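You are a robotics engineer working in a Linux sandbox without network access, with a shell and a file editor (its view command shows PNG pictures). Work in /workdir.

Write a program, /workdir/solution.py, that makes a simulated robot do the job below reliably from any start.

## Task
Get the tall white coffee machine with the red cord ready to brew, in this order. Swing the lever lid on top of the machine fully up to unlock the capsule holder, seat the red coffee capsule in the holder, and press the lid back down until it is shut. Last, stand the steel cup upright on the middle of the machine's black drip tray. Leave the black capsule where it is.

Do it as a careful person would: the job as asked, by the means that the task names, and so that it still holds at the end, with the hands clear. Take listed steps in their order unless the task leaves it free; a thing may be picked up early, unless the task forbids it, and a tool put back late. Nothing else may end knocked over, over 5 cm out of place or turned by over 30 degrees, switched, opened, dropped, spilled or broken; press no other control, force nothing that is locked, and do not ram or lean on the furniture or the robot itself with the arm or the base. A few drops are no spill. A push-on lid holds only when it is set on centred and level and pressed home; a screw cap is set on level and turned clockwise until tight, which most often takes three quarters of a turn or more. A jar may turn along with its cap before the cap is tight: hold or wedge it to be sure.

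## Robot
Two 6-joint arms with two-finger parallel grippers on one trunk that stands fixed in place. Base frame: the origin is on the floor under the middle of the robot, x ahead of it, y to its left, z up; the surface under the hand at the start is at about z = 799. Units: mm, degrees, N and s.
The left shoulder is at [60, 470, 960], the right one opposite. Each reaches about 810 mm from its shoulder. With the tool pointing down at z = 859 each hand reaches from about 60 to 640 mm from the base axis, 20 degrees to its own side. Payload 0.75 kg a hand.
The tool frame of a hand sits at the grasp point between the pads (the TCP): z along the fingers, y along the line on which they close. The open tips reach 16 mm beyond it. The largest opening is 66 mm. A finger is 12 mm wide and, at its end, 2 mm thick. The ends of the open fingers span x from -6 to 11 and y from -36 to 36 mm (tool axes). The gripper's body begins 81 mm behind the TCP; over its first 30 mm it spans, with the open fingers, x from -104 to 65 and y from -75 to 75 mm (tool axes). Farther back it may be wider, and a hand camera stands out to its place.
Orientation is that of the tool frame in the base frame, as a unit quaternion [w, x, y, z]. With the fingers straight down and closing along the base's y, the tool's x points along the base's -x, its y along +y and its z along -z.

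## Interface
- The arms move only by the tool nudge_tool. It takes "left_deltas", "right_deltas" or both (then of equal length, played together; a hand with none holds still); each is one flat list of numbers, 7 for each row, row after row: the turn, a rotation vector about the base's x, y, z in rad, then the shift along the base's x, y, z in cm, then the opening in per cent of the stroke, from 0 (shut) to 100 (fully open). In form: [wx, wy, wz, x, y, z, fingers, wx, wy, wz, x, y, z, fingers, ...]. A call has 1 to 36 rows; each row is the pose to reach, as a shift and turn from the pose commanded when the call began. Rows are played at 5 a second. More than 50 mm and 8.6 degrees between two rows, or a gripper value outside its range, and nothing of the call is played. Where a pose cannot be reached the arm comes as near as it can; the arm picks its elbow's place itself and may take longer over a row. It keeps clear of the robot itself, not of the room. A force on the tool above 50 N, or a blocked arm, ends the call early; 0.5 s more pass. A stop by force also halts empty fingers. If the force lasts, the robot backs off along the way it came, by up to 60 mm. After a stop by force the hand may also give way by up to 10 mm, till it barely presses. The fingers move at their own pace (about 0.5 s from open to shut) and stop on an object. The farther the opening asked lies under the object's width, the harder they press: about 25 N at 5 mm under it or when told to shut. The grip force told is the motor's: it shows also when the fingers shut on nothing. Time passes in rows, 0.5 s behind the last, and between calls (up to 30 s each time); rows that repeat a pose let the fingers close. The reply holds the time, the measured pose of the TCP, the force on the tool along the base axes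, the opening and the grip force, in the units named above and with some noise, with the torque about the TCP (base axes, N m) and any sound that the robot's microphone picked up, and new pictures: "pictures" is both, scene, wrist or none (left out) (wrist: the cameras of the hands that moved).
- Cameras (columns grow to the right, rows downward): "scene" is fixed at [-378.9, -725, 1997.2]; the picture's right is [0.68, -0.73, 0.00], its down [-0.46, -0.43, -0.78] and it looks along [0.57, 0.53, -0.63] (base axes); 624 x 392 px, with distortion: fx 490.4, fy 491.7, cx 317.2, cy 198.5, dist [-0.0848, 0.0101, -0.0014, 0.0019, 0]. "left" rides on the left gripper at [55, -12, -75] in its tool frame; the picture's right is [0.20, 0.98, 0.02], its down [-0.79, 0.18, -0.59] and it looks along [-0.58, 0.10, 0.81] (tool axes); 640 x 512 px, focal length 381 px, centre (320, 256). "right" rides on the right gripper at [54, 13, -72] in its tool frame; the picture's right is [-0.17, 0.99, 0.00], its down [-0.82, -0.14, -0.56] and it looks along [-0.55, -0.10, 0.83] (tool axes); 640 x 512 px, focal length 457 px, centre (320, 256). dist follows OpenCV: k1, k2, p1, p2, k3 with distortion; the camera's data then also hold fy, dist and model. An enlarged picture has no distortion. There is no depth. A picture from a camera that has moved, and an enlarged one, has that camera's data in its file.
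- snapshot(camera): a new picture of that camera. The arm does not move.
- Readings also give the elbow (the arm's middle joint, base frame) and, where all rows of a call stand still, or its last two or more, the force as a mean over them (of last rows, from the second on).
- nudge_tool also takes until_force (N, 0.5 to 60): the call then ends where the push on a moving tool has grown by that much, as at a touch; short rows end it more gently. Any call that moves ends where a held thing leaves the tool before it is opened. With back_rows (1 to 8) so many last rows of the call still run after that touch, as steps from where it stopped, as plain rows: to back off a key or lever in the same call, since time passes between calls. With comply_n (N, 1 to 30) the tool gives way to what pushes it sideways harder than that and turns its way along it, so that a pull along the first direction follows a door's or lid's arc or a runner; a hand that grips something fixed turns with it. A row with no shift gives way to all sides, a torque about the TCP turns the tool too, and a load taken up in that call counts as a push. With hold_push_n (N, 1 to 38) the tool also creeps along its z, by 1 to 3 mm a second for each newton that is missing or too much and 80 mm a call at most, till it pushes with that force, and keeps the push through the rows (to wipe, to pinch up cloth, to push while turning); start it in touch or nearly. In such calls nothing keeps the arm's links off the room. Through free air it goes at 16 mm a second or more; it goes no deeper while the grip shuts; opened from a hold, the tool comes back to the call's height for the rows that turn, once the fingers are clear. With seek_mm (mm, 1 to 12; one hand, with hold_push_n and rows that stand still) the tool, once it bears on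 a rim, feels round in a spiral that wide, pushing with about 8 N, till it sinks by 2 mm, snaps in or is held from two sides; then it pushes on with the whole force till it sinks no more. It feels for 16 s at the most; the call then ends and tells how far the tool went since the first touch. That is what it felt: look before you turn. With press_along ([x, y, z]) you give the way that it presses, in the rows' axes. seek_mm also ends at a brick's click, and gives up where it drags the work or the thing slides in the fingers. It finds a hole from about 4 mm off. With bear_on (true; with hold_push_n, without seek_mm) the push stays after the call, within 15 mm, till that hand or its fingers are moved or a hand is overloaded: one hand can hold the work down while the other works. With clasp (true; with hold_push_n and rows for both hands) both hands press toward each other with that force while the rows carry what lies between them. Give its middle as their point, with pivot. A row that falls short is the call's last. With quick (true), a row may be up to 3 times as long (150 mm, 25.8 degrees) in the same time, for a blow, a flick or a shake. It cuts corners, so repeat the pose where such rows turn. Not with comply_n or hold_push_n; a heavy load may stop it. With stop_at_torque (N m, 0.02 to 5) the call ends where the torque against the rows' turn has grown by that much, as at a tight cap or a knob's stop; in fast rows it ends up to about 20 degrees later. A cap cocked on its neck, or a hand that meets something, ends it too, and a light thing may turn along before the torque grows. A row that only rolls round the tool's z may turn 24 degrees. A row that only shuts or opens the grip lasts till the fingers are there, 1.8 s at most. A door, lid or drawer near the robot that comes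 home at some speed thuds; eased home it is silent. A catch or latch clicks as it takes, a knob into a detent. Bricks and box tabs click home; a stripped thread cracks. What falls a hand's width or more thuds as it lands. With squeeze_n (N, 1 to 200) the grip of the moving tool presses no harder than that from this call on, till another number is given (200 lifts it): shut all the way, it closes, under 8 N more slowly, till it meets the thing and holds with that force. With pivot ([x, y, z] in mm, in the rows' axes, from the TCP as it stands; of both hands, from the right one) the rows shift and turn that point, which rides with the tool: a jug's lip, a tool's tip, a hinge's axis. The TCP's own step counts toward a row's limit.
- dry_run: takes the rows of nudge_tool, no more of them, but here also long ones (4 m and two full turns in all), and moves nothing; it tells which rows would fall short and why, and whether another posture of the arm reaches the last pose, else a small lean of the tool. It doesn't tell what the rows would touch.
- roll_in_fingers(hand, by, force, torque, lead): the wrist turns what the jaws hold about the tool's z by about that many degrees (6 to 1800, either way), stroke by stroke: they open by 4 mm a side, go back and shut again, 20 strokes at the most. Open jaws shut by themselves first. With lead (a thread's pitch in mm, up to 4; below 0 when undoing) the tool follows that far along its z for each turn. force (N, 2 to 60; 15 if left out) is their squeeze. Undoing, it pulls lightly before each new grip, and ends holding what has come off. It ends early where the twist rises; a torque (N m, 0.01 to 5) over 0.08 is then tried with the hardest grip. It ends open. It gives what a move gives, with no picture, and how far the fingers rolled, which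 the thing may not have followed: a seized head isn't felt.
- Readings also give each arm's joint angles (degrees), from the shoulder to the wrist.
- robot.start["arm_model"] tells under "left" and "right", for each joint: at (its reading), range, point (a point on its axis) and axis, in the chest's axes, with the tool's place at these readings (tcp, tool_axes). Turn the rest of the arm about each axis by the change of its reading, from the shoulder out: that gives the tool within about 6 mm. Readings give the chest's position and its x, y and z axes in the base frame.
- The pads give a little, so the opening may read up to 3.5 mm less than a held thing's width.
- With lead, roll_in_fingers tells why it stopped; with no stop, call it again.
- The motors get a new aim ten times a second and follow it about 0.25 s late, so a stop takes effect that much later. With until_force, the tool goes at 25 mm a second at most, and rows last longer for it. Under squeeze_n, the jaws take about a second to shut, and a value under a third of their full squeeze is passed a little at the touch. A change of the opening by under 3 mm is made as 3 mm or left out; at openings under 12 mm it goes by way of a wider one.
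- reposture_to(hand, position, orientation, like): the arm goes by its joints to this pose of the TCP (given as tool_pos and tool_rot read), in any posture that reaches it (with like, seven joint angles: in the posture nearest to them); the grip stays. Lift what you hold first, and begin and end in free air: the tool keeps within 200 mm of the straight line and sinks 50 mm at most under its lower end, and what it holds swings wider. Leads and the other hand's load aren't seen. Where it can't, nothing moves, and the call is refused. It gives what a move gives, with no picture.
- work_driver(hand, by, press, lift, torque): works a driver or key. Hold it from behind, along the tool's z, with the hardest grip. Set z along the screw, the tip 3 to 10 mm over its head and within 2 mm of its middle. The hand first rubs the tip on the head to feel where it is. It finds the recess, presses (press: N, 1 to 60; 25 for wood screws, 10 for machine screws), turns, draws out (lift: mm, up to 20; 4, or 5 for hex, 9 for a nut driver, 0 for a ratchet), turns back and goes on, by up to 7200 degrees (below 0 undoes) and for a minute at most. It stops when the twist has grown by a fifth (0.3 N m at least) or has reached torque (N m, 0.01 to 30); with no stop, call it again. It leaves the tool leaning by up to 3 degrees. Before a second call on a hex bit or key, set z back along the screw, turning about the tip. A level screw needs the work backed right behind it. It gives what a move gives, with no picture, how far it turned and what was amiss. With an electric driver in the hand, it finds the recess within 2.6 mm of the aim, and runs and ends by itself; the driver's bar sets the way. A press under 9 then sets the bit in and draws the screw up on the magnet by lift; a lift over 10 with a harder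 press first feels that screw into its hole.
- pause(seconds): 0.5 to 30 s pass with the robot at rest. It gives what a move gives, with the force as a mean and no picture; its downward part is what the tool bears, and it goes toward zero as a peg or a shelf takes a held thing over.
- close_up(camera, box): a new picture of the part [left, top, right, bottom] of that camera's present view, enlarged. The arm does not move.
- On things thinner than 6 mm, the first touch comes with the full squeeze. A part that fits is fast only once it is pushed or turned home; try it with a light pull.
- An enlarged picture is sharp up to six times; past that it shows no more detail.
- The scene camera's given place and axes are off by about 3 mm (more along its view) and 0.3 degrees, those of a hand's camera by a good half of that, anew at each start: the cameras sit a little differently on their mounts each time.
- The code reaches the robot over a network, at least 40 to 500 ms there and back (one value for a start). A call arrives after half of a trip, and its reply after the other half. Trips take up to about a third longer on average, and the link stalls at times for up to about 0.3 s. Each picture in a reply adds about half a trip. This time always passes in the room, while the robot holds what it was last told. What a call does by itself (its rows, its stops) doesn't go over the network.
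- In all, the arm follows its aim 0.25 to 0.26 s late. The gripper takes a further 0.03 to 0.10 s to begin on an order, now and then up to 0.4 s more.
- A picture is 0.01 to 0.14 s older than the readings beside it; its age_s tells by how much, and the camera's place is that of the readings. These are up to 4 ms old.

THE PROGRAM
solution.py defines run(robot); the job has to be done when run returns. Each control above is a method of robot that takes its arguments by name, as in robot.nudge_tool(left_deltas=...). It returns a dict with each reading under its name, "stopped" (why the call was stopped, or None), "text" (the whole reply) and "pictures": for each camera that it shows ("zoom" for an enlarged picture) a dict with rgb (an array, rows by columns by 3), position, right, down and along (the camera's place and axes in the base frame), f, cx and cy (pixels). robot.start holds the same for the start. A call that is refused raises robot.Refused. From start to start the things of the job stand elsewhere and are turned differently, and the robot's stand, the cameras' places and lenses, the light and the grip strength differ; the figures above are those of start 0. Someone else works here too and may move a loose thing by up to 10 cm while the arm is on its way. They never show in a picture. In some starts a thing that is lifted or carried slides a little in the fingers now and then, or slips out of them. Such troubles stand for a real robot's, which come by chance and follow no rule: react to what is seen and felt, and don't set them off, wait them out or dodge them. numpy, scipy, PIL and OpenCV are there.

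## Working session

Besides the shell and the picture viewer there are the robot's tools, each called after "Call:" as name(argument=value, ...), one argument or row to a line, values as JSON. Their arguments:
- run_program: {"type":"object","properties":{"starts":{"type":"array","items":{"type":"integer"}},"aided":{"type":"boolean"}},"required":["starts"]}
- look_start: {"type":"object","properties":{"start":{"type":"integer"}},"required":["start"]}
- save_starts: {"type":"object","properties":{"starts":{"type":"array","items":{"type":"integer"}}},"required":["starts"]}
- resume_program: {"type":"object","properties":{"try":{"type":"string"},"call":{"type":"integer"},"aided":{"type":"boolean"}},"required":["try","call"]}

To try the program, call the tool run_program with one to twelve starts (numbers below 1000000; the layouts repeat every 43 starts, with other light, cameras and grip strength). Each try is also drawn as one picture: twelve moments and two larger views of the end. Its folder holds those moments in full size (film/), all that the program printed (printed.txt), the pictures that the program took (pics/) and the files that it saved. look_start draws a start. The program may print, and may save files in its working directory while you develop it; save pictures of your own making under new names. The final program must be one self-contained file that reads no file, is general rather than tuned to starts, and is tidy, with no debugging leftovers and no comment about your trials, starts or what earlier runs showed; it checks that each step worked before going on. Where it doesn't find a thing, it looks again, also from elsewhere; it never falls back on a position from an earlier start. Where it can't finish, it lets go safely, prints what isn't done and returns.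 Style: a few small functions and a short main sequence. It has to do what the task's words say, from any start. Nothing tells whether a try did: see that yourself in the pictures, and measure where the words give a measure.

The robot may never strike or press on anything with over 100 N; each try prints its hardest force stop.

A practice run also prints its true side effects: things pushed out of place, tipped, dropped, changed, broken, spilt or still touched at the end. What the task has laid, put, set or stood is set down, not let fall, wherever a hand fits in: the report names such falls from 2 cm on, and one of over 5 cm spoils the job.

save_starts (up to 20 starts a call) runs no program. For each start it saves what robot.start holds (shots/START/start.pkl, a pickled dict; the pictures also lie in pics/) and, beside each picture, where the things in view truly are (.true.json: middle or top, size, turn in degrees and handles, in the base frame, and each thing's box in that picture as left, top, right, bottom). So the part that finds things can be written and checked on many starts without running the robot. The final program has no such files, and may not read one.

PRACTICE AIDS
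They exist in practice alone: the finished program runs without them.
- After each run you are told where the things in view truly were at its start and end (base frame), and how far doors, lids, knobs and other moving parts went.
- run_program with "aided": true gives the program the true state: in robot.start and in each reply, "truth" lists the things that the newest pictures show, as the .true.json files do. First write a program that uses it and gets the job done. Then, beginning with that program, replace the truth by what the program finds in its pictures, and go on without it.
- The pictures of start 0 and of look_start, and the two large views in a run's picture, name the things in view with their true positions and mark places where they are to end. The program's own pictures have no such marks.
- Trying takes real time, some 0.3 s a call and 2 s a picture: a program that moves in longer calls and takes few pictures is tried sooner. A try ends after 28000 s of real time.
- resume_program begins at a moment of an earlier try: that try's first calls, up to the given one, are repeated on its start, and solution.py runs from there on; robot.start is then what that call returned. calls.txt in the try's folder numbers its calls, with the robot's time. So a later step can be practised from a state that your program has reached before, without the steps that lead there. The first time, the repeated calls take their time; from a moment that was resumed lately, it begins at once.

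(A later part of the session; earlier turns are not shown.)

Call:
resume_program(
  try="055_start448",
  call=192,
  aided=true,
)

```text
start 448: the program ran to its end; ended at 349 s after 1 calls; force stops 0; side effects: steel cup is still touched; picture: runs/057_start448/film.png
truly, at the start (base frame, mm): capsule lid middle [594.0, -287.0, 1144.0], turned to -0.0 degrees (shut 0.0, open 100.0); coffee capsule middle [481.0, 186.0, 814.0], turned 175.0 degrees; steel cup middle [447.0, 300.0, 838.0], turned 25.0 degrees; coffee machine drip tray top [563.0, -290.0, 867.0], turned -85.0 degrees; long coffee key middle [524.0, -311.0, 1043.0], slid to -0.0 (shut 0.0, open 2.0); espresso key middle [521.0, -275.0, 1043.0], slid to -0.0 (shut 0.0, open 2.0); television power key middle [637.0, -681.0, 1065.0], slid to -0.0 (shut 0.0, open 2.0); capsule coffee machine middle [639.0, -283.0, 962.0], turned -85.0 degrees
truly, at the end (base frame, mm): capsule lid middle [594.0, -286.0, 1144.0], turned to -0.0 degrees (shut 0.0, open 100.0); steel cup middle [433.0, -151.0, 844.0], turned 57.0 degrees; coffee machine drip tray top [563.0, -289.0, 867.0], turned -85.0 degrees; espresso key middle [521.0, -275.0, 1043.0], slid to -0.0 (shut 0.0, open 2.0); long coffee key middle [524.0, -311.0, 1043.0], slid to -0.0 (shut 0.0, open 2.0); capsule coffee machine middle [639.0, -283.0, 962.0], turned -85.0 degrees; coffee capsule middle [596.0, 141.0, 814.0], turned 177.0 degrees; coffee machine tank middle [739.0, -275.0, 940.0], turned -85.0 degrees; long spoon middle [388.0, 824.0, 802.0], turned 177.0 degrees; long counter far door middle [325.0, -121.0, 475.0], turned to 0.0 degrees (shut 0.0, open 100.0)
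truly, parts that move: capsule lid turns from 0 (shut) to 100 (open) degrees: -0 at the start, -0 to -0 on the way, -0 at the end; long coffee key slides from 0 (shut) to 2 (open) mm: -0 at the start, -0 to -0 on the way, -0 at the end; espresso key slides from 0 (shut) to 2 (open) mm: -0 at the start, -0 to -0 on the way, -0 at the end; television power key slides from 0 (shut) to 2 (open) mm: -0 at the start, -0 to -0 on the way, -0 at the end; long counter far door turns from 0 (shut) to 100 (open) degrees: 0 at the start, 0 to 0 on the way, 0 at the end
[419.0, -127.4, 894.9] None [([433.0, -151.0, 844.0], 4)]
```

```bash
cd /workdir && cp dev/final_055.py solution.py; sed -n '/^def put_down/,/^def handover/p;/^def carry_to_machine/,/^# ---/p' src/5_job.py
```

```text
def put_down(work, arm, place, heading):
    """Stands the held thing on the counter, with its top at about this place."""
    work.reach(arm, arm.carrying(place + 30 * Z, heading))
    look_at_load(arm)
    arm.lower(arm.carrying(place, heading), 10)
    let_go(arm)


def handover_spot(work, arm):
def carry_to_machine(work, pose):
    """Carries the right hand's load low over the counter to the machine's front, and only there up to pose."""
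    arm = work.right
    place = apply(work.machine, (-205, 140, arm.held.height + 28))
    stops = [arm.carrying(place, arm.bearing(place) + work.slant * veer) for veer in (20, 30, 40, 50)]
    stop, ease = best_match(((stop, arm.ease(stop)) for stop in stops), 4)
    note('VIA', ease, arm.solve(stop))  #D
    if ease > 0 and work.hand_room(arm, stop, arm.gap, arm.held, arm.load) > 15:
        work.reach(arm, stop)
        arm.line(shift((pose - stop)[2, 3] * Z) @ stop, pose, speed=110)
    else:
        work.reach(arm, pose)


# ---------------------------------------------------------------- the capsule and the cup
```

```bash
cd /workdir && python3 -c "
import cv2; im=cv2.imread('runs/057_start448/film.png'); cv2.imwrite('dev/x.png', im[-400:])"; cat > solution.py <<'E'
def run(robot):
    s=robot.start
    print(s['right_tool_pos'], s['right_finger_gap'], s.get('heard'), s['stopped'], [(t['centre'], t.get('tilt')) for t in robot.snapshot(camera='scene').get('truth') if t['name']=='steel cup'])
E
```

```text
(no output)
```

Call:
resume_program(
  try="055_start448",
  call=193,
  aided=true,
)

```text
start 448: the program ran to its end; ended at 352 s after 1 calls; force stops 0; side effects: steel cup is still touched; picture: runs/058_start448/film.png
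truly, at the start (base frame, mm): capsule lid middle [594.0, -287.0, 1144.0], turned to -0.0 degrees (shut 0.0, open 100.0); coffee capsule middle [481.0, 186.0, 814.0], turned 175.0 degrees; steel cup middle [447.0, 300.0, 838.0], turned 25.0 degrees; coffee machine drip tray top [563.0, -290.0, 867.0], turned -85.0 degrees; long coffee key middle [524.0, -311.0, 1043.0], slid to -0.0 (shut 0.0, open 2.0); espresso key middle [521.0, -275.0, 1043.0], slid to -0.0 (shut 0.0, open 2.0); television power key middle [637.0, -681.0, 1065.0], slid to -0.0 (shut 0.0, open 2.0); capsule coffee machine middle [639.0, -283.0, 962.0], turned -85.0 degrees
truly, at the end (base frame, mm): capsule lid middle [594.0, -286.0, 1144.0], turned to -0.0 degrees (shut 0.0, open 100.0); steel cup middle [470.0, -284.0, 918.0], turned 35.0 degrees; coffee machine drip tray top [563.0, -289.0, 867.0], turned -85.0 degrees; espresso key middle [521.0, -275.0, 1043.0], slid to -0.0 (shut 0.0, open 2.0); long coffee key middle [524.0, -311.0, 1043.0], slid to -0.0 (shut 0.0, open 2.0); capsule coffee machine middle [639.0, -283.0, 962.0], turned -85.0 degrees; coffee machine tank middle [739.0, -275.0, 940.0], turned -85.0 degrees; long spoon middle [388.0, 824.0, 802.0], turned 177.0 degrees; coffee capsule middle [596.0, 141.0, 814.0], turned 177.0 degrees
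truly, parts that move: capsule lid turns from 0 (shut) to 100 (open) degrees: -0 at the start, -0 to -0 on the way, -0 at the end; long coffee key slides from 0 (shut) to 2 (open) mm: -0 at the start, -0 to -0 on the way, -0 at the end; espresso key slides from 0 (shut) to 2 (open) mm: -0 at the start, -0 to -0 on the way, -0 at the end; television power key slides from 0 (shut) to 2 (open) mm: -0 at the start, -0 to -0 on the way, -0 at the end; long counter far door turns from 0 (shut) to 100 (open) degrees: 0 at the start, 0 to 0 on the way, 0 at the end
[459.1, -255.4, 969.6] 1.9 None None [([470.0, -284.0, 918.0], 9)]
```

```bash
cd /workdir && cp dev/final_055.py solution.py; cat src/6_main.py | sed -n '/^def free_hand(/,/^def attempt/p'; grep -h -m1 'left the tool' runs/050_start39/log.txt runs/034_start358/log.txt | cut -c1-420
```

```text
def free_hand(work, arm):
    """Stands down what the hand still holds, lets go, backs off and parks it."""
    if arm.held:
        check_hold(arm)
        arm.line(shift(20 * Z) @ arm.pose @ shift(-20 * Z))
        put_down(work, arm, *handover_spot(work, arm))
    if arm.gap > arm.opening + 3:
        arm.fingers(STROKE)
    if work.hand_room(arm, arm.pose, arm.gap) < 15:
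        arm.line(arm.pose @ shift(-50 * Z))
    work.park(arm)


def free_hands(work):
    for arm, _ in product((work.left, work.right), range(3)):
        with suppress(Trouble, ValueError, work.robot.Refused):
            free_hand(work, arm)


def attempt(work, name, step, tries=6):
40   !! nudge_tool {'stopped': 'stopped in row 2 (right hand): the held thing left the tool; the commanded pose is now the measured one', 'stopped in row 2 (right hand)': 'the held thing left the tool; the commanded pose is now the measured one'}
120   !! nudge_tool {'stopped': 'stopped in row 7 (right hand): the held thing left the tool; the commanded pose is now the measured one', 'stopped in row 7 (right hand)': 'the held thing left the tool; the commanded pose is now the measured one'}
```

View /workdir/dev/x.png

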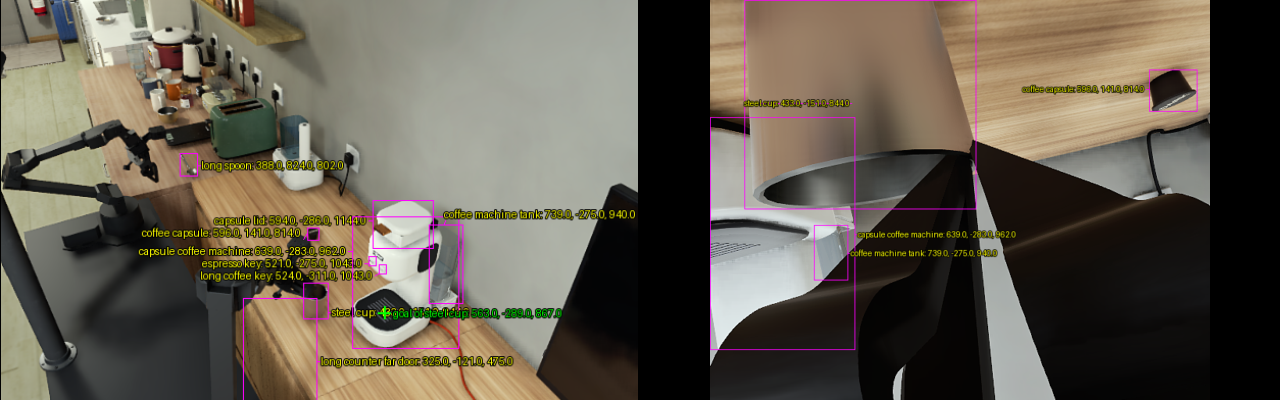

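```bash
cd /workdir && cat src/5_job.py
```

```text
# ---------------------------------------------------------------- the machine and its lid

def machine_in(work, view, parts):
    """The machine's pose as these parts of it show in a picture of the right hand's camera."""
    guesses = [about(view.eye, turn(view.axes[2], roll)) @ work.machine for roll in (0, -7, 7)]
    seen, share = best_match((fit_machine(view, guess, parts, 75, (12, 12, 12, 3, 3, 3)) for guess in guesses), 0.88)
    note('  sight', share)  #D
    keep('sight', vw(view), work.machine, len(parts))  #D
    if share < 0.76:
        work.surveyed = False
        raise Trouble('the machine does not show where it was expected')
    return seen


def sight_machine(work, view, parts):
    """Corrects the right arm's readings by the machine in its picture. Gives the camera's correction."""
    seen = machine_in(work, view, parts)
    points, _ = contour(view, seen, parts)
    doubt = np.repeat((0.5, 50 / np.linalg.norm(points.std(0))), 3)
    return work.right.correct(work.machine @ np.linalg.inv(seen), points.mean(0), doubt)


def look_from(work, target, heading, dip, span):
    """A picture of this point of the machine, taken with the open right hand."""
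    work.right.opening = STROKE
    work.reach(work.right, work.machine @ work.right.vantage(target, heading, dip, span))
    return work.right.look()


def view_from(work, target, heading, dip, span, parts, *in_the_way):
    """Such a picture, after the arm's readings have been corrected by these parts in it."""
    view = look_from(work, target, heading, dip, span)
    return view.moved(sight_machine(work, view.behind(*in_the_way), parts))


def view_front(work):
    """Looks at the machine's front. Once the arm's error is known there, this shows if the machine has shifted."""
    view = look_from(work, (-105, 0, 215), 0, 45, 300)
    if work.surveyed:
        work.place_machine(machine_in(work, view, BODY_PARTS))
    return view.moved(sight_machine(work, view, BODY_PARTS))


def view_top(work):
    """Looks at the raised lid from a little to one side. The holder gleams too much there to correct the arm by."""
    view = look_from(work, (-15, 0, 372), 24, 12, 225)
    capsule = apply(work.machine @ shift(SEAT), work.capsule.body())
    return view.moved(work.machine @ np.linalg.inv(machine_in(work, view.behind(capsule), OPEN_PARTS)))


def askew(work, point):
    """A heading for a nearly level hand at this point of the machine that keeps the wrist bent."""
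    return work.right.bearing(apply(work.machine, point)) - heading_of(work.machine[:, 0]) + 23 * work.slant


def survey(work):
    """Finds the machine and the loose things, and learns the right arm's error from two postures."""
    work.park(work.left)
    first_look = work.machine is None
    work.find_machine()
    note(tru('capsule coffee machine'))  #D
    if first_look:
        for thing in work.things:
            thing.pose = work.spot(thing)
    view_front(work)
    view_from(work, (-95, 0, 160), askew(work, TRAY), 12, 260, BODY_PARTS)
    work.surveyed = True


def lid_angle(work, view):
    """The lid's angle, told by where its copper tab shows."""
    level = np.log((view.channel(Z) + 15) / (view.channel(Y) + 15)) / 0.15

    def contrast(angle):
        points, normals = contour(view, work.lid_pose(angle), TAB_PARTS)
        pixels, across = view.pixels(points), np.multiply.outer((2, 4, 6), normals)
        steps = sample(level, pixels + across) - sample(level, pixels - across)
        return np.nan_to_num(steps).clip(-1, 1).sum() / (steps.size + 24)

    angle = max(np.arange(-4, LID_OPEN + 6, 0.5), key=contrast)
    note('lid angle', angle, contrast(angle), tru('capsule lid'))  #D
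    if contrast(angle) < 0.25:
        raise Trouble("the lid's tab was not found")
    return np.clip(angle, 0, LID_OPEN)


def read_lid(work):
    """Measures the lid's angle: from the front if it is low, else from the top."""
    viewpoints = (view_front, view_top) if work.lid < 50 else (view_top, view_front)
    try:
        work.lid = lid_angle(work, viewpoints[0](work))
    except Trouble:
        work.lid = lid_angle(work, viewpoints[1](work))
    return work.lid


def under_tab(work, angle):
    """The hand pose whose shut fingertips bear the tab from below."""
    part = np.clip(angle / LID_OPEN, 0, 1)
    heading = heading_of(work.machine[:, 0]) + (1 - part ** 2) * askew(work, HOLDER)
    return tool(apply(work.lid_pose(angle), (-106 - 16 * part, 0, 343.5)), heading, 7) @ shift(1, 0, -16)


def round_tab(work, angle):
    """The hand pose that pinches the tab's sides."""
    pinch = apply(work.lid_pose(angle), (-116, 0, 346))
    return tool(pinch, heading_of(work.machine[:, 0]), 52 - 0.42 * angle) @ shift(-4, 0, -6)


def sight_tab(work, angle, pose):
    """Brings the open hand up to this pose, and corrects its readings by the tab just ahead."""
    arm, lid = work.right, work.lid_pose(angle)
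    work.reach(arm, pose @ shift(-75 * Z))
    arm.line(pose @ shift(-40 * Z))
    view, tab = arm.look(), TAB.mean(0)
    if apply(np.linalg.inv(lid), view.eye)[2] < tab[2]:
        view = view.behind(apply(lid, SKIRT))
    image = view.channel((-0.8, 0, 1)) + 180
    guess = shift(apply(align(view, image, lid, TAB_PARTS, 60), tab) - apply(lid, tab)) @ lid
    seen, share = fit(view, image, guess, TAB_PARTS, (6, 6, 6, 0.5, 0.5, 0.5))
    if share < 0.5:
        raise Trouble("the lid's tab does not show where it was expected")
    arm.correct(lid @ np.linalg.inv(seen), apply(seen, tab), (1.5, 1.5, 1, 99, 99, 99))


def push_lid_up(work, start, end):
    arm = work.right
    sight_tab(work, start, under_tab(work, start - 7))
    arm.fingers(0)
    arm.settle(under_tab(work, start - 7), speed=40, within=3)
    work.lid = LID_OPEN
    arm.line(*[under_tab(work, angle) for angle in np.linspace(start - 6, end, 30)], speed=45, touching=True)
    arm.line(shift(8 * Z) @ under_tab(work, end) @ shift(-70 * Z))


def pull_lid_down(work, start):
    arm = work.right
    sight_tab(work, start, round_tab(work, start))
    arm.settle(round_tab(work, start), speed=40, within=2.5)
    arm.fingers(0, squeeze=15)
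    if not 26 < arm.gap < 41:
        raise Trouble("the fingers missed the lid's tab")
    arm.line(*[round_tab(work, angle) for angle in np.linspace(start, 3, 30)], touching=True)
    work.lid = 3
    arm.relax()
    arm.fingers(STROKE)
    arm.line(arm.pose @ shift(-50 * Z))


def press_lid_home(work):
    """Presses on the tab, harder and harder, till the catch clicks.

    The aim swings down on an arc, which loads the soft joints evenly and so presses straight down.
    """
    arm, touch = work.right, work.machine @ tool((-114, 0, 348), 0, 58) @ shift(-9, 0, -16)
    outward, across = turn(Z, arm.bearing(touch[:3, 3]))[:3, :2].T

    def aim(depth):
        return about(touch[:3, 3] - 400 * outward, turn(across, np.degrees(depth / 400))) @ touch

    arm.opening = 0
    work.reach(arm, aim(-45))
    for depth in range(14, 60, 4):
        arm.line(aim(depth), speed=30, touching=True)
        if 'click' in arm.heard:
            break
    arm.line(aim(-30), speed=40)


def open_lid(work):
    if read_lid(work) < LID_OPEN - 5:
        push_lid_up(work, work.lid, LID_OPEN + 4)
        if read_lid(work) < LID_OPEN - 5:
            raise Trouble('the lid is not fully up')


def shut_lid(work):
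    if read_lid(work) > 12:
        pull_lid_down(work, work.lid)
        read_lid(work)
    if LID_SHUT < work.lid <= 12:
        press_lid_home(work)
        read_lid(work)
    if work.lid > LID_SHUT:
        raise Trouble('the lid is not shut')


# ---------------------------------------------------------------- fetching things

FAR_HOVER, NEAR_HOVER = shift(30, 0, -130), shift(6, 0, -50)
HOOK_POINT = np.array([4, STROKE / 2, 2])  # where an open finger bears on the cup's rim, in the tool frame
UPRIGHT_REACH = 732


def best_grip(work, thing, place, arm, pitches):
    """The grip on a thing at this place that is easiest to reach and see, after its merit (over 0 will do)."""
    options = []
    for pitch, veer in product(pitches, (0, 15, -15, 30, -30, 45, -45, 60, -60, 80, -80)):
        for grip in thing.grips(pitch):
            grip = turn(Z, arm.bearing(place) + veer) @ grip
            poses = [shift(place) @ grip @ hover for hover in (np.eye(4), shift(-25 * Z), NEAR_HOVER, FAR_HOVER)]
            ease = min(arm.ease(pose) for pose in poses + [shift(25 * Z) @ poses[0]])
            room = min(work.hand_room(arm, pose, thing.opening, thing) for pose in poses) if ease > -9 else 0
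            sights = [np.linspace(place + thing.body(), apply(pose, arm.eye), 8)[1:] for pose in poses[2:]]
            in_view = work.room(np.reshape(sights, (-1, 3)), thing)
            awkward = abs(veer - 7 * work.slant) + abs(pitch - pitches[0])
            options.append((min(ease + 2, room - 4, in_view, 12) - awkward / 25, grip))
    return max(options, key=lambda option: option[0])


def inspect(work, arm, thing):
    """Measures a thing on the counter with the hand's camera. Gives how far off it was thought to be."""
    view = arm.look()
    keep('inspect', thing.name, vw(view), thing.pose, thing.radius, work.machine)  #D
    seen = thing.measure(view, thing.pose, 4)
    if seen is None:
        seen = work.glimpse(thing, view, 4)
    note('inspect', thing.name, thing.pose[:3, 3], seen is not None and (seen[:3, 3].round(1), round(tilt_of(seen), 1)), tru(thing.name))  #D
    if seen is None or tilt_of(seen) > 12 or abs(seen[2, 3] - work.machine[2, 3] - thing.height) > 30:
        thing.pose = None
        raise Trouble(f'the {thing.name} does not stand where it was expected')
    level = shift(seen[:2, 3], work.machine[2, 3] + thing.height) @ turn(np.degrees(np.cross(seen[:3, 2], Z)))
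    levelling = arm.correct(level @ shift(-seen[:3, 3]), seen[:3, 3], (999, 999, thing.height_doubt, 1.5, 1.5, 99))
    before, thing.pose = thing.pose, shift((levelling @ seen)[:3, 3])
    spare = work.glimpse(work.spare, view.moved(levelling), 0.5)
    if spare is not None:
        work.spare.pose = spare
        note('spare', spare[:3, 3])  #D
    return distance(before, thing.pose)


def check_hold(arm):
    """Makes sure that the held thing is still in the fingers."""
    thing = arm.held
    if not thing.held_gaps[0] < arm.gap < thing.held_gaps[1]:
        arm.held, thing.pose = None, None
        raise Trouble(f'the {thing.name} is not in the fingers')


def look_at_load(arm):
    """Notes how the held thing sits in the fingers by now, if they don't hide it. Gives the picture."""
    thing, view = arm.held, arm.look()
    keep('hold', thing.name, arm.side, vw(view), arm.pose, arm.held_at, arm.gap, thing.radius)  #D
    check_hold(arm)
    seen = thing.measure(view, arm.pose @ arm.held_at, 6) if thing.shows_in_hand else None
    note('hold', arm.gap, arm.held_at[:3, 3], seen is not None and ((np.linalg.inv(arm.pose) @ seen)[:3, 3].round(1), np.degrees(np.cross(arm.held_at[:3, 2], (np.linalg.inv(arm.pose) @ seen)[:3, 2])).round(1)), tru(thing.name))  #D
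    if seen is not None and distance(seen, arm.pose @ arm.held_at) < 20:
        arm.held_at = np.linalg.inv(arm.pose) @ seen
    return view.behind(apply(arm.pose @ arm.held_at, thing.body()))


def close_in(work, arm, thing, choose_grip, steeper=0):
    """Brings the hand near a thing, measuring it from afar and from close by. Gives the grip chosen for it."""
    for _ in range(4):
        grip = choose_grip()
        work.reach(arm, thing.pose @ grip @ turn(X, steeper) @ FAR_HOVER)
        if inspect(work, arm, thing) < 25:
            near = thing.pose @ grip @ turn(X, steeper / 2) @ NEAR_HOVER
            if arm.ease(near) < -13:
                raise Trouble(f'the {thing.name} stands out of reach')
            arm.settle(near, speed=90, within=4)
            if inspect(work, arm, thing) < 12:
                return grip
    raise Trouble(f'the {thing.name} does not keep its place')


def pick_up(work, arm, thing, pitches):
    """Grips a thing that stands on the counter, with the hand at one of these pitches, and lifts it a little."""
    def choose_grip():
        merit, best = best_grip(work, thing, thing.pose[:3, 3], arm, pitches)
        note('PICK', arm.side, thing.name, merit, heading_of(best[:, 2]) - arm.bearing(thing.pose[:3, 3]), tilt_of(best) - 90)  #D
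        if merit < -10:
            raise Trouble(f'no hand can get at the {thing.name}')
        return best

    arm.opening = thing.opening
    grip = close_in(work, arm, thing, choose_grip)
    arm.line(thing.pose @ grip @ shift(-30 * Z))
    arm.settle(thing.pose @ grip, speed=40, within=2)
    arm.fingers(0, thing.squeeze)
    arm.held, arm.held_at = thing, np.linalg.inv(arm.pose) @ thing.pose
    arm.line(shift(18 * Z) @ arm.pose, speed=40)
    look_at_load(arm)


def best_hook(work, arm):
    """The rolled, open hand's pose in the cup's frame with its upper finger over the near rim, and its merit."""
    def judged(veer, deeper):
        outward, rolled = turn(Z, arm.bearing(cup.pose[:3, 3]) + veer), turn(Z, 90) @ shift(deeper * Z - HOOK_POINT)
        hooks = [outward @ tool(-cup.radius * X, 0, pitch) @ rolled for pitch in range(24, 45, 2)]
        hook = max(hooks, key=lambda pose: arm.ease(cup.pose @ pose))
        return hook, min(arm.ease(cup.pose @ hook) + 3, work.hand_room(arm, cup.pose @ hook, STROKE, cup) - 8)

    cup, options = work.cup, product((0, 15, -15, 30, -30), (8, 6, 4, 2, 0))
    return best_match((judged(*option) for option in options), 0)


def hook_cup(work, arm):
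    """Picks up the cup at arm's length: one finger tips it towards the hand, which then pinches its wall."""
    cup, arm.opening = work.cup, STROKE
    close_in(work, arm, cup, lambda: best_hook(work, arm)[0], steeper=18)
    hook, merit = best_hook(work, arm)
    note('HOOK', merit, tilt_of(hook) - 90, arm.span(cup.pose[:3, 3]), arm.solve(cup.pose @ hook))  #D
    if merit < -6:
        raise Trouble(f'the {cup.name} stands out of reach')
    hooked, outward = cup.pose @ hook, turn(Z, heading_of(hook[:, 2]))[:3, 0]
    arm.line(shift(9 * Z) @ hooked @ shift(-25 * Z), shift(9 * Z) @ hooked, speed=40)
    tipped = shift(-7 * Z - 23 * outward) @ hooked @ about(HOOK_POINT, turn(X, 12))
    arm.line(shift(-3 * Z) @ hooked, speed=25, touching=True)
    arm.line(tipped, speed=25, touching=True)
    if DEV['truth']: arm.look(); note('tipped', tru('steel cup'))  #D
    for squeeze in (8, 20):
        arm.fingers(0, squeeze)
    arm.held, arm.held_at = cup, shift(HOOK_POINT[0], cup.radius - 1, 3) @ turn(X, 180)
    arm.line(shift(18 * Z) @ arm.pose @ shift(-20 * Z), speed=40)
    check_hold(arm)


def let_go(arm):
    """Opens the fingers round a thing that stands, from higher up if they are hemmed in, and draws them clear."""
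    thing = arm.held
    note('release', tru(thing.name))  #D
    arm.fingers(thing.opening)
    for _ in range(2):
        if arm.gap < thing.opening - 8:
            arm.fingers(0, thing.squeeze)
            arm.line(shift(5 * Z) @ arm.pose)
            arm.fingers(thing.opening)
    arm.held, thing.pose = None, shift((arm.pose @ arm.held_at)[:3, 3])
    arm.line(shift(11 * Z) @ arm.pose, shift(15 * Z) @ arm.pose @ shift(-55 * Z), speed=40)
    note('released', tru(thing.name))  #D


def put_down(work, arm, place, heading):
    """Stands the held thing on the counter, with its top at about this place."""
    work.reach(arm, arm.carrying(place + 30 * Z, heading))
    look_at_load(arm)
    arm.lower(arm.carrying(place, heading), 10)
    let_go(arm)


def handover_spot(work, arm):
    """A bare spot to which this hand can bring its load for the right hand, and its heading there."""
    thing, options = arm.held, []
    veer = heading_of(arm.pose[:, 1]) - 90 - arm.bearing(arm.pose[:3, 3])
    for along, across in product(range(-190, 0, 30), range(190, 640, 30)):
        place = np.append(apply(work.machine, (along, across, 0))[:2], thing.pose[2, 3])
        free = work.room(apply(shift(place), thing.body()), thing)
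        options.append((min(free, 90) - max(abs(a.span(place) - 560) for a in (arm, work.right)) / 3, place))
    judged = []
    for appeal, place in sorted(options, key=lambda option: -option[0])[:12]:
        poses = {heading: arm.carrying(place + 5 * Z, heading)
                 for heading in arm.bearing(place) + np.array([veer, 0, 30, -30])}
        merits = {heading: min(arm.ease(pose), work.hand_room(arm, pose, thing.opening, thing) - 4, 10)
                  for heading, pose in poses.items()}
        heading = max(merits, key=merits.get)
        merit = min(merits[heading], best_grip(work, thing, place, work.right, thing.pitches[-1:])[0])
        judged.append((merit + appeal / 15, place, heading))
    note('handover', *max(judged, key=lambda option: option[0]))  #D
    return max(judged, key=lambda option: option[0])[1:]


def sightings(work, thing):
    """Looks for a thing again and again: in the scene, with the arms out of the way, and from each hand."""
    yield work.spot(thing)
    places = [apply(work.machine, (-130, across, 30)) for across in (550, 300, 750, 50)]
    for place in places:
        work.uncover(place)
        yield work.spot(thing)
    for arm, place in product(work.arms, places):
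        view = work.look_out(arm, arm.bearing(place))
        keep('out', thing.name, vw(view), work.machine)  #D
        work.park(arm)
        yield work.glimpse(thing, view, 3)


def find(work, thing):
    seen = next((pose for pose in sightings(work, thing) if pose is not None), None)
    if seen is None:
        raise Trouble(f'the {thing.name} was not found')
    note('found', seen[:3, 3], tru(thing.name))  #D
    thing.pose = shift(seen[:2, 3], work.machine[2, 3] + thing.height)


def best_arm(work, thing):
    """The arm that can grip a thing best, and the merit of its grip."""
    merits = [(arm, best_grip(work, thing, thing.pose[:3, 3], arm, thing.pitches)[0]) for arm in work.arms]
    return max(merits, key=lambda pair: pair[1])


def too_far(work, thing):
    """Whether this is the cup, and it stands too far off for either hand to grip it upright."""
    return thing is work.cup and min(arm.span(thing.pose[:3, 3]) for arm in work.arms) > UPRIGHT_REACH


def ferry(work, thing):
    """Moves a thing to a bare spot that suits the right hand."""
    far = too_far(work, thing)
    arm = min(work.arms, key=lambda a: a.span(thing.pose[:3, 3])) if far else best_arm(work, thing)[0]
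    if arm is work.left:
        work.park(work.right)
    if far:
        hook_cup(work, arm)
    else:
        pick_up(work, arm, thing, thing.pitches)
    put_down(work, arm, *handover_spot(work, arm))
    work.park(work.left)


def fetch(work, thing):
    """Gets a thing into the right hand. Where that hand can't grip it well, it is first moved or given room."""
    if thing is not work.cup and (thing.pose is None or work.cup.pose is None):
        with suppress(Trouble):
            find(work, work.cup)
    if thing.pose is None:
        find(work, thing)
    beside_cup = thing is not work.cup and work.cup.pose is not None and distance(thing.pose, work.cup.pose) < 160
    if beside_cup and best_arm(work, thing)[1] < 0:
        ferry(work, work.cup)
    direct, _ = best_grip(work, thing, thing.pose[:3, 3], work.right, thing.pitches[-1:])
    if too_far(work, thing) or direct < min(4, best_arm(work, thing)[1] - 1):
        ferry(work, thing)
    pick_up(work, work.right, thing, thing.pitches[-1:])


def carry_to_machine(work, pose):
    """Carries the right hand's load low over the counter to the machine's front, and only there up to pose."""
    arm = work.right
    place = apply(work.machine, (-205, 140, arm.held.height + 28))
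    stops = [arm.carrying(place, arm.bearing(place) + work.slant * veer) for veer in (20, 30, 40, 50)]
    stop, ease = best_match(((stop, arm.ease(stop)) for stop in stops), 4)
    note('VIA', ease, arm.solve(stop))  #D
    if ease > 0 and work.hand_room(arm, stop, arm.gap, arm.held, arm.load) > 15:
        work.reach(arm, stop)
        arm.line(shift((pose - stop)[2, 3] * Z) @ stop, pose, speed=110)
    else:
        work.reach(arm, pose)


# ---------------------------------------------------------------- the capsule and the cup

def capsule_in_holder(work):
    """Whether the red capsule stands upright on the holder's floor."""
    capsule, seat = work.capsule, work.machine @ shift(SEAT)
    view = view_from(work, SEAT, 0, 35, 180, OPEN_PARTS, apply(seat, capsule.body()))
    view = view.behind(apply(work.machine, slab(HOLDER + (-26, 0, 6), (4, 29, 7))))
    keep('seated', vw(view), seat)  #D
    seen = capsule.measure(view, seat, 5)
    note('seated', seen is not None and ((np.linalg.inv(seat) @ seen)[:3, 3].round(1), round(tilt_of(seen))), tru(capsule.name), tru('capsule holder'))  #D
    return seen is not None and distance(seen, seat) < 17 and seen[2, 3] < seat[2, 3] + 5 and tilt_of(seen) < 10


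def seat_capsule(work):
    arm, capsule, heading = work.right, work.capsule, heading_of(work.machine[:, 0])
    if capsule.pose is None and capsule_in_holder(work):
        return
    fetch(work, capsule)
    carry_to_machine(work, arm.carrying(apply(work.machine, SEAT + (-65, -45, 55)), heading))
    sight_machine(work, look_at_load(arm), OPEN_PARTS)
    seated = arm.carrying(apply(work.machine, SEAT + 3.5 * X), heading)
    arm.settle(shift(24 * Z) @ seated)
    note('above', tru(capsule.name), tru('capsule holder'))  #D
    fingertips = apply(np.linalg.inv(work.machine) @ seated, FINGER)[:, 2].min()
    arm.line(shift(np.clip(HOLDER_RIM - 1 - fingertips, 0, 8) * Z) @ seated, speed=20)
    note('SEAT', tru(capsule.name), tru('capsule holder'))  #D
    let_go(arm)
    capsule.pose = None
    if not capsule_in_holder(work):
        raise Trouble('the capsule does not sit in the holder')


def cup_on_tray(work):
    """How far the cup's foot stands off the tray's middle; None if the cup is not upright on the tray."""
    cup, middle = work.cup, apply(work.machine, TRAY)
    guess = shift(middle + cup.height * Z - 15 * work.machine[:3, 0])
    view = view_from(work, (-95, 0, 165), 0, 36, 250, BODY_PARTS, apply(guess, cup.body() * (1.4, 1.4, 1)))
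    keep('tray', vw(view), guess, cup.radius, work.machine)  #D
    seen = cup.measure(view, guess, 2)
    if seen is None or tilt_of(seen) > 8 or abs(seen[2, 3] - guess[2, 3]) > 15:
        return None
    note('cup on tray', apply(np.linalg.inv(work.machine), seen[:3, 3]) - TRAY, tilt_of(seen), tru(cup.name), tru('coffee machine drip tray'))  #D
    return (seen[:3, 3] - middle) * (1, 1, 0)


def bring_cup(work, way_in):
    """Stands the cup on the tray's front, leaning it back if the hand would not clear the machine's head."""
    arm, cup = work.right, work.cup
    fetch(work, cup)
    cup.height = np.clip(cup.pose[2, 3] - work.machine[2, 3], 72, 90)
    upright = arm.carrying(apply(way_in, (-37, 0, cup.height)), heading_of(way_in[:, 0]))
    for lean in range(13):
        placed = about(apply(way_in, -60 * X), turn(way_in[:3, 1], -lean)) @ upright
        if work.hand_room(arm, placed, cup.opening, cup) > 7:
            break
    carry_to_machine(work, shift(30 * Z - 60 * way_in[:3, 0]) @ placed)
    check_hold(arm)
    look_at_load(arm)  #D
    arm.line(shift(24 * Z) @ placed)
    arm.lower(placed, 12)
    note('STAND', lean, tru(cup.name), tru('coffee machine drip tray'))  #D
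    let_go(arm)
    cup.pose = None


def push_plan(work, start, end, heading, pitch):
    """The opening and the hand's poses to push the cup, low down, from one offset on the tray towards another.

    Ahead of the hand both fingertips cradle it; to a side one of them sweeps it along.
    """
    radius, aside = work.cup.radius - 1, np.clip(heading_of(apply(turn(Z, -heading), end - start)), -60, 60)
    opening, contact = 36, np.array([-np.sqrt(radius ** 2 - 18 ** 2), 0, 20])
    if abs(aside) > 40:
        opening, contact = STROKE, apply(turn(Z, aside), (-radius, 0, 20)) + np.copysign(STROKE / 2, aside) * Y
    touch = shift(apply(work.machine, TRAY) + start) @ turn(Z, heading) @ tool(contact, 0, pitch) @ shift(-16 * Z)
    way = turn(Z, heading + aside)[:3, 0]
    return opening, [shift(step * way) @ touch for step in (-9, 0, max((end - start) @ way, 0))]


def slide_cup(work, way_in, start, end):
    """Pushes the cup along the tray, from as nearly behind it as the machine leaves the hand room."""
    arm, options = work.right, []
    for pitch, veer in product((30, 20), range(-120, 121, 15)):
        heading, back = heading_of(way_in[:, 0]) + veer, shift(-(55 + abs(veer)) * Z)
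        opening, poses = push_plan(work, start, end, heading, pitch)
        poses = [poses[0] @ back, *poses, poses[-1] @ back]
        margin = min(min(arm.ease(pose) + 2, work.hand_room(arm, pose, opening) - 6, 0) for pose in poses)
        aside = abs(heading_of(apply(turn(Z, -heading), end - start)))
        options.append((20 * margin - max(aside, 35) - abs(veer) / 30 + pitch / 10, opening, poses))
    _, arm.opening, (clear, near, first, last, away) = max(options, key=lambda option: option[0])
    note('SLIDE', heading_of(first[:, 2]) - heading_of(work.machine[:, 0]), tilt_of(first) - 90, arm.opening, start, end)  #D
    work.reach(arm, clear)
    arm.line(near)
    arm.line(first, last, speed=20)
    arm.line(away)


def stand_cup(work):
    """The machine's head leaves the hand no room over the tray's middle, so the cup is slid the last bit."""
    way_in = work.machine @ shift(TRAY) @ turn(Z, askew(work, TRAY))
    off = cup_on_tray(work) if work.cup.pose is None else None
    if off is None:
        bring_cup(work, way_in)
        off = cup_on_tray(work)
    aim, bias = off, np.zeros(3)
    for short, near_enough in ((13, 8), (0, 5), (0, 8), (0, 10), (0, 10)):
        if off is None or np.linalg.norm(off) < near_enough:
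            break
        if np.linalg.norm(off - aim) < 20:
            bias += np.clip(off - aim, -8, 8)
        aim = off * min(short / np.linalg.norm(off), 0.6)
        slide_cup(work, way_in, off - bias, aim - bias)
        off = cup_on_tray(work)
    if off is None or np.linalg.norm(off) > 15:
        raise Trouble('the cup does not stand on the middle of the tray')
```

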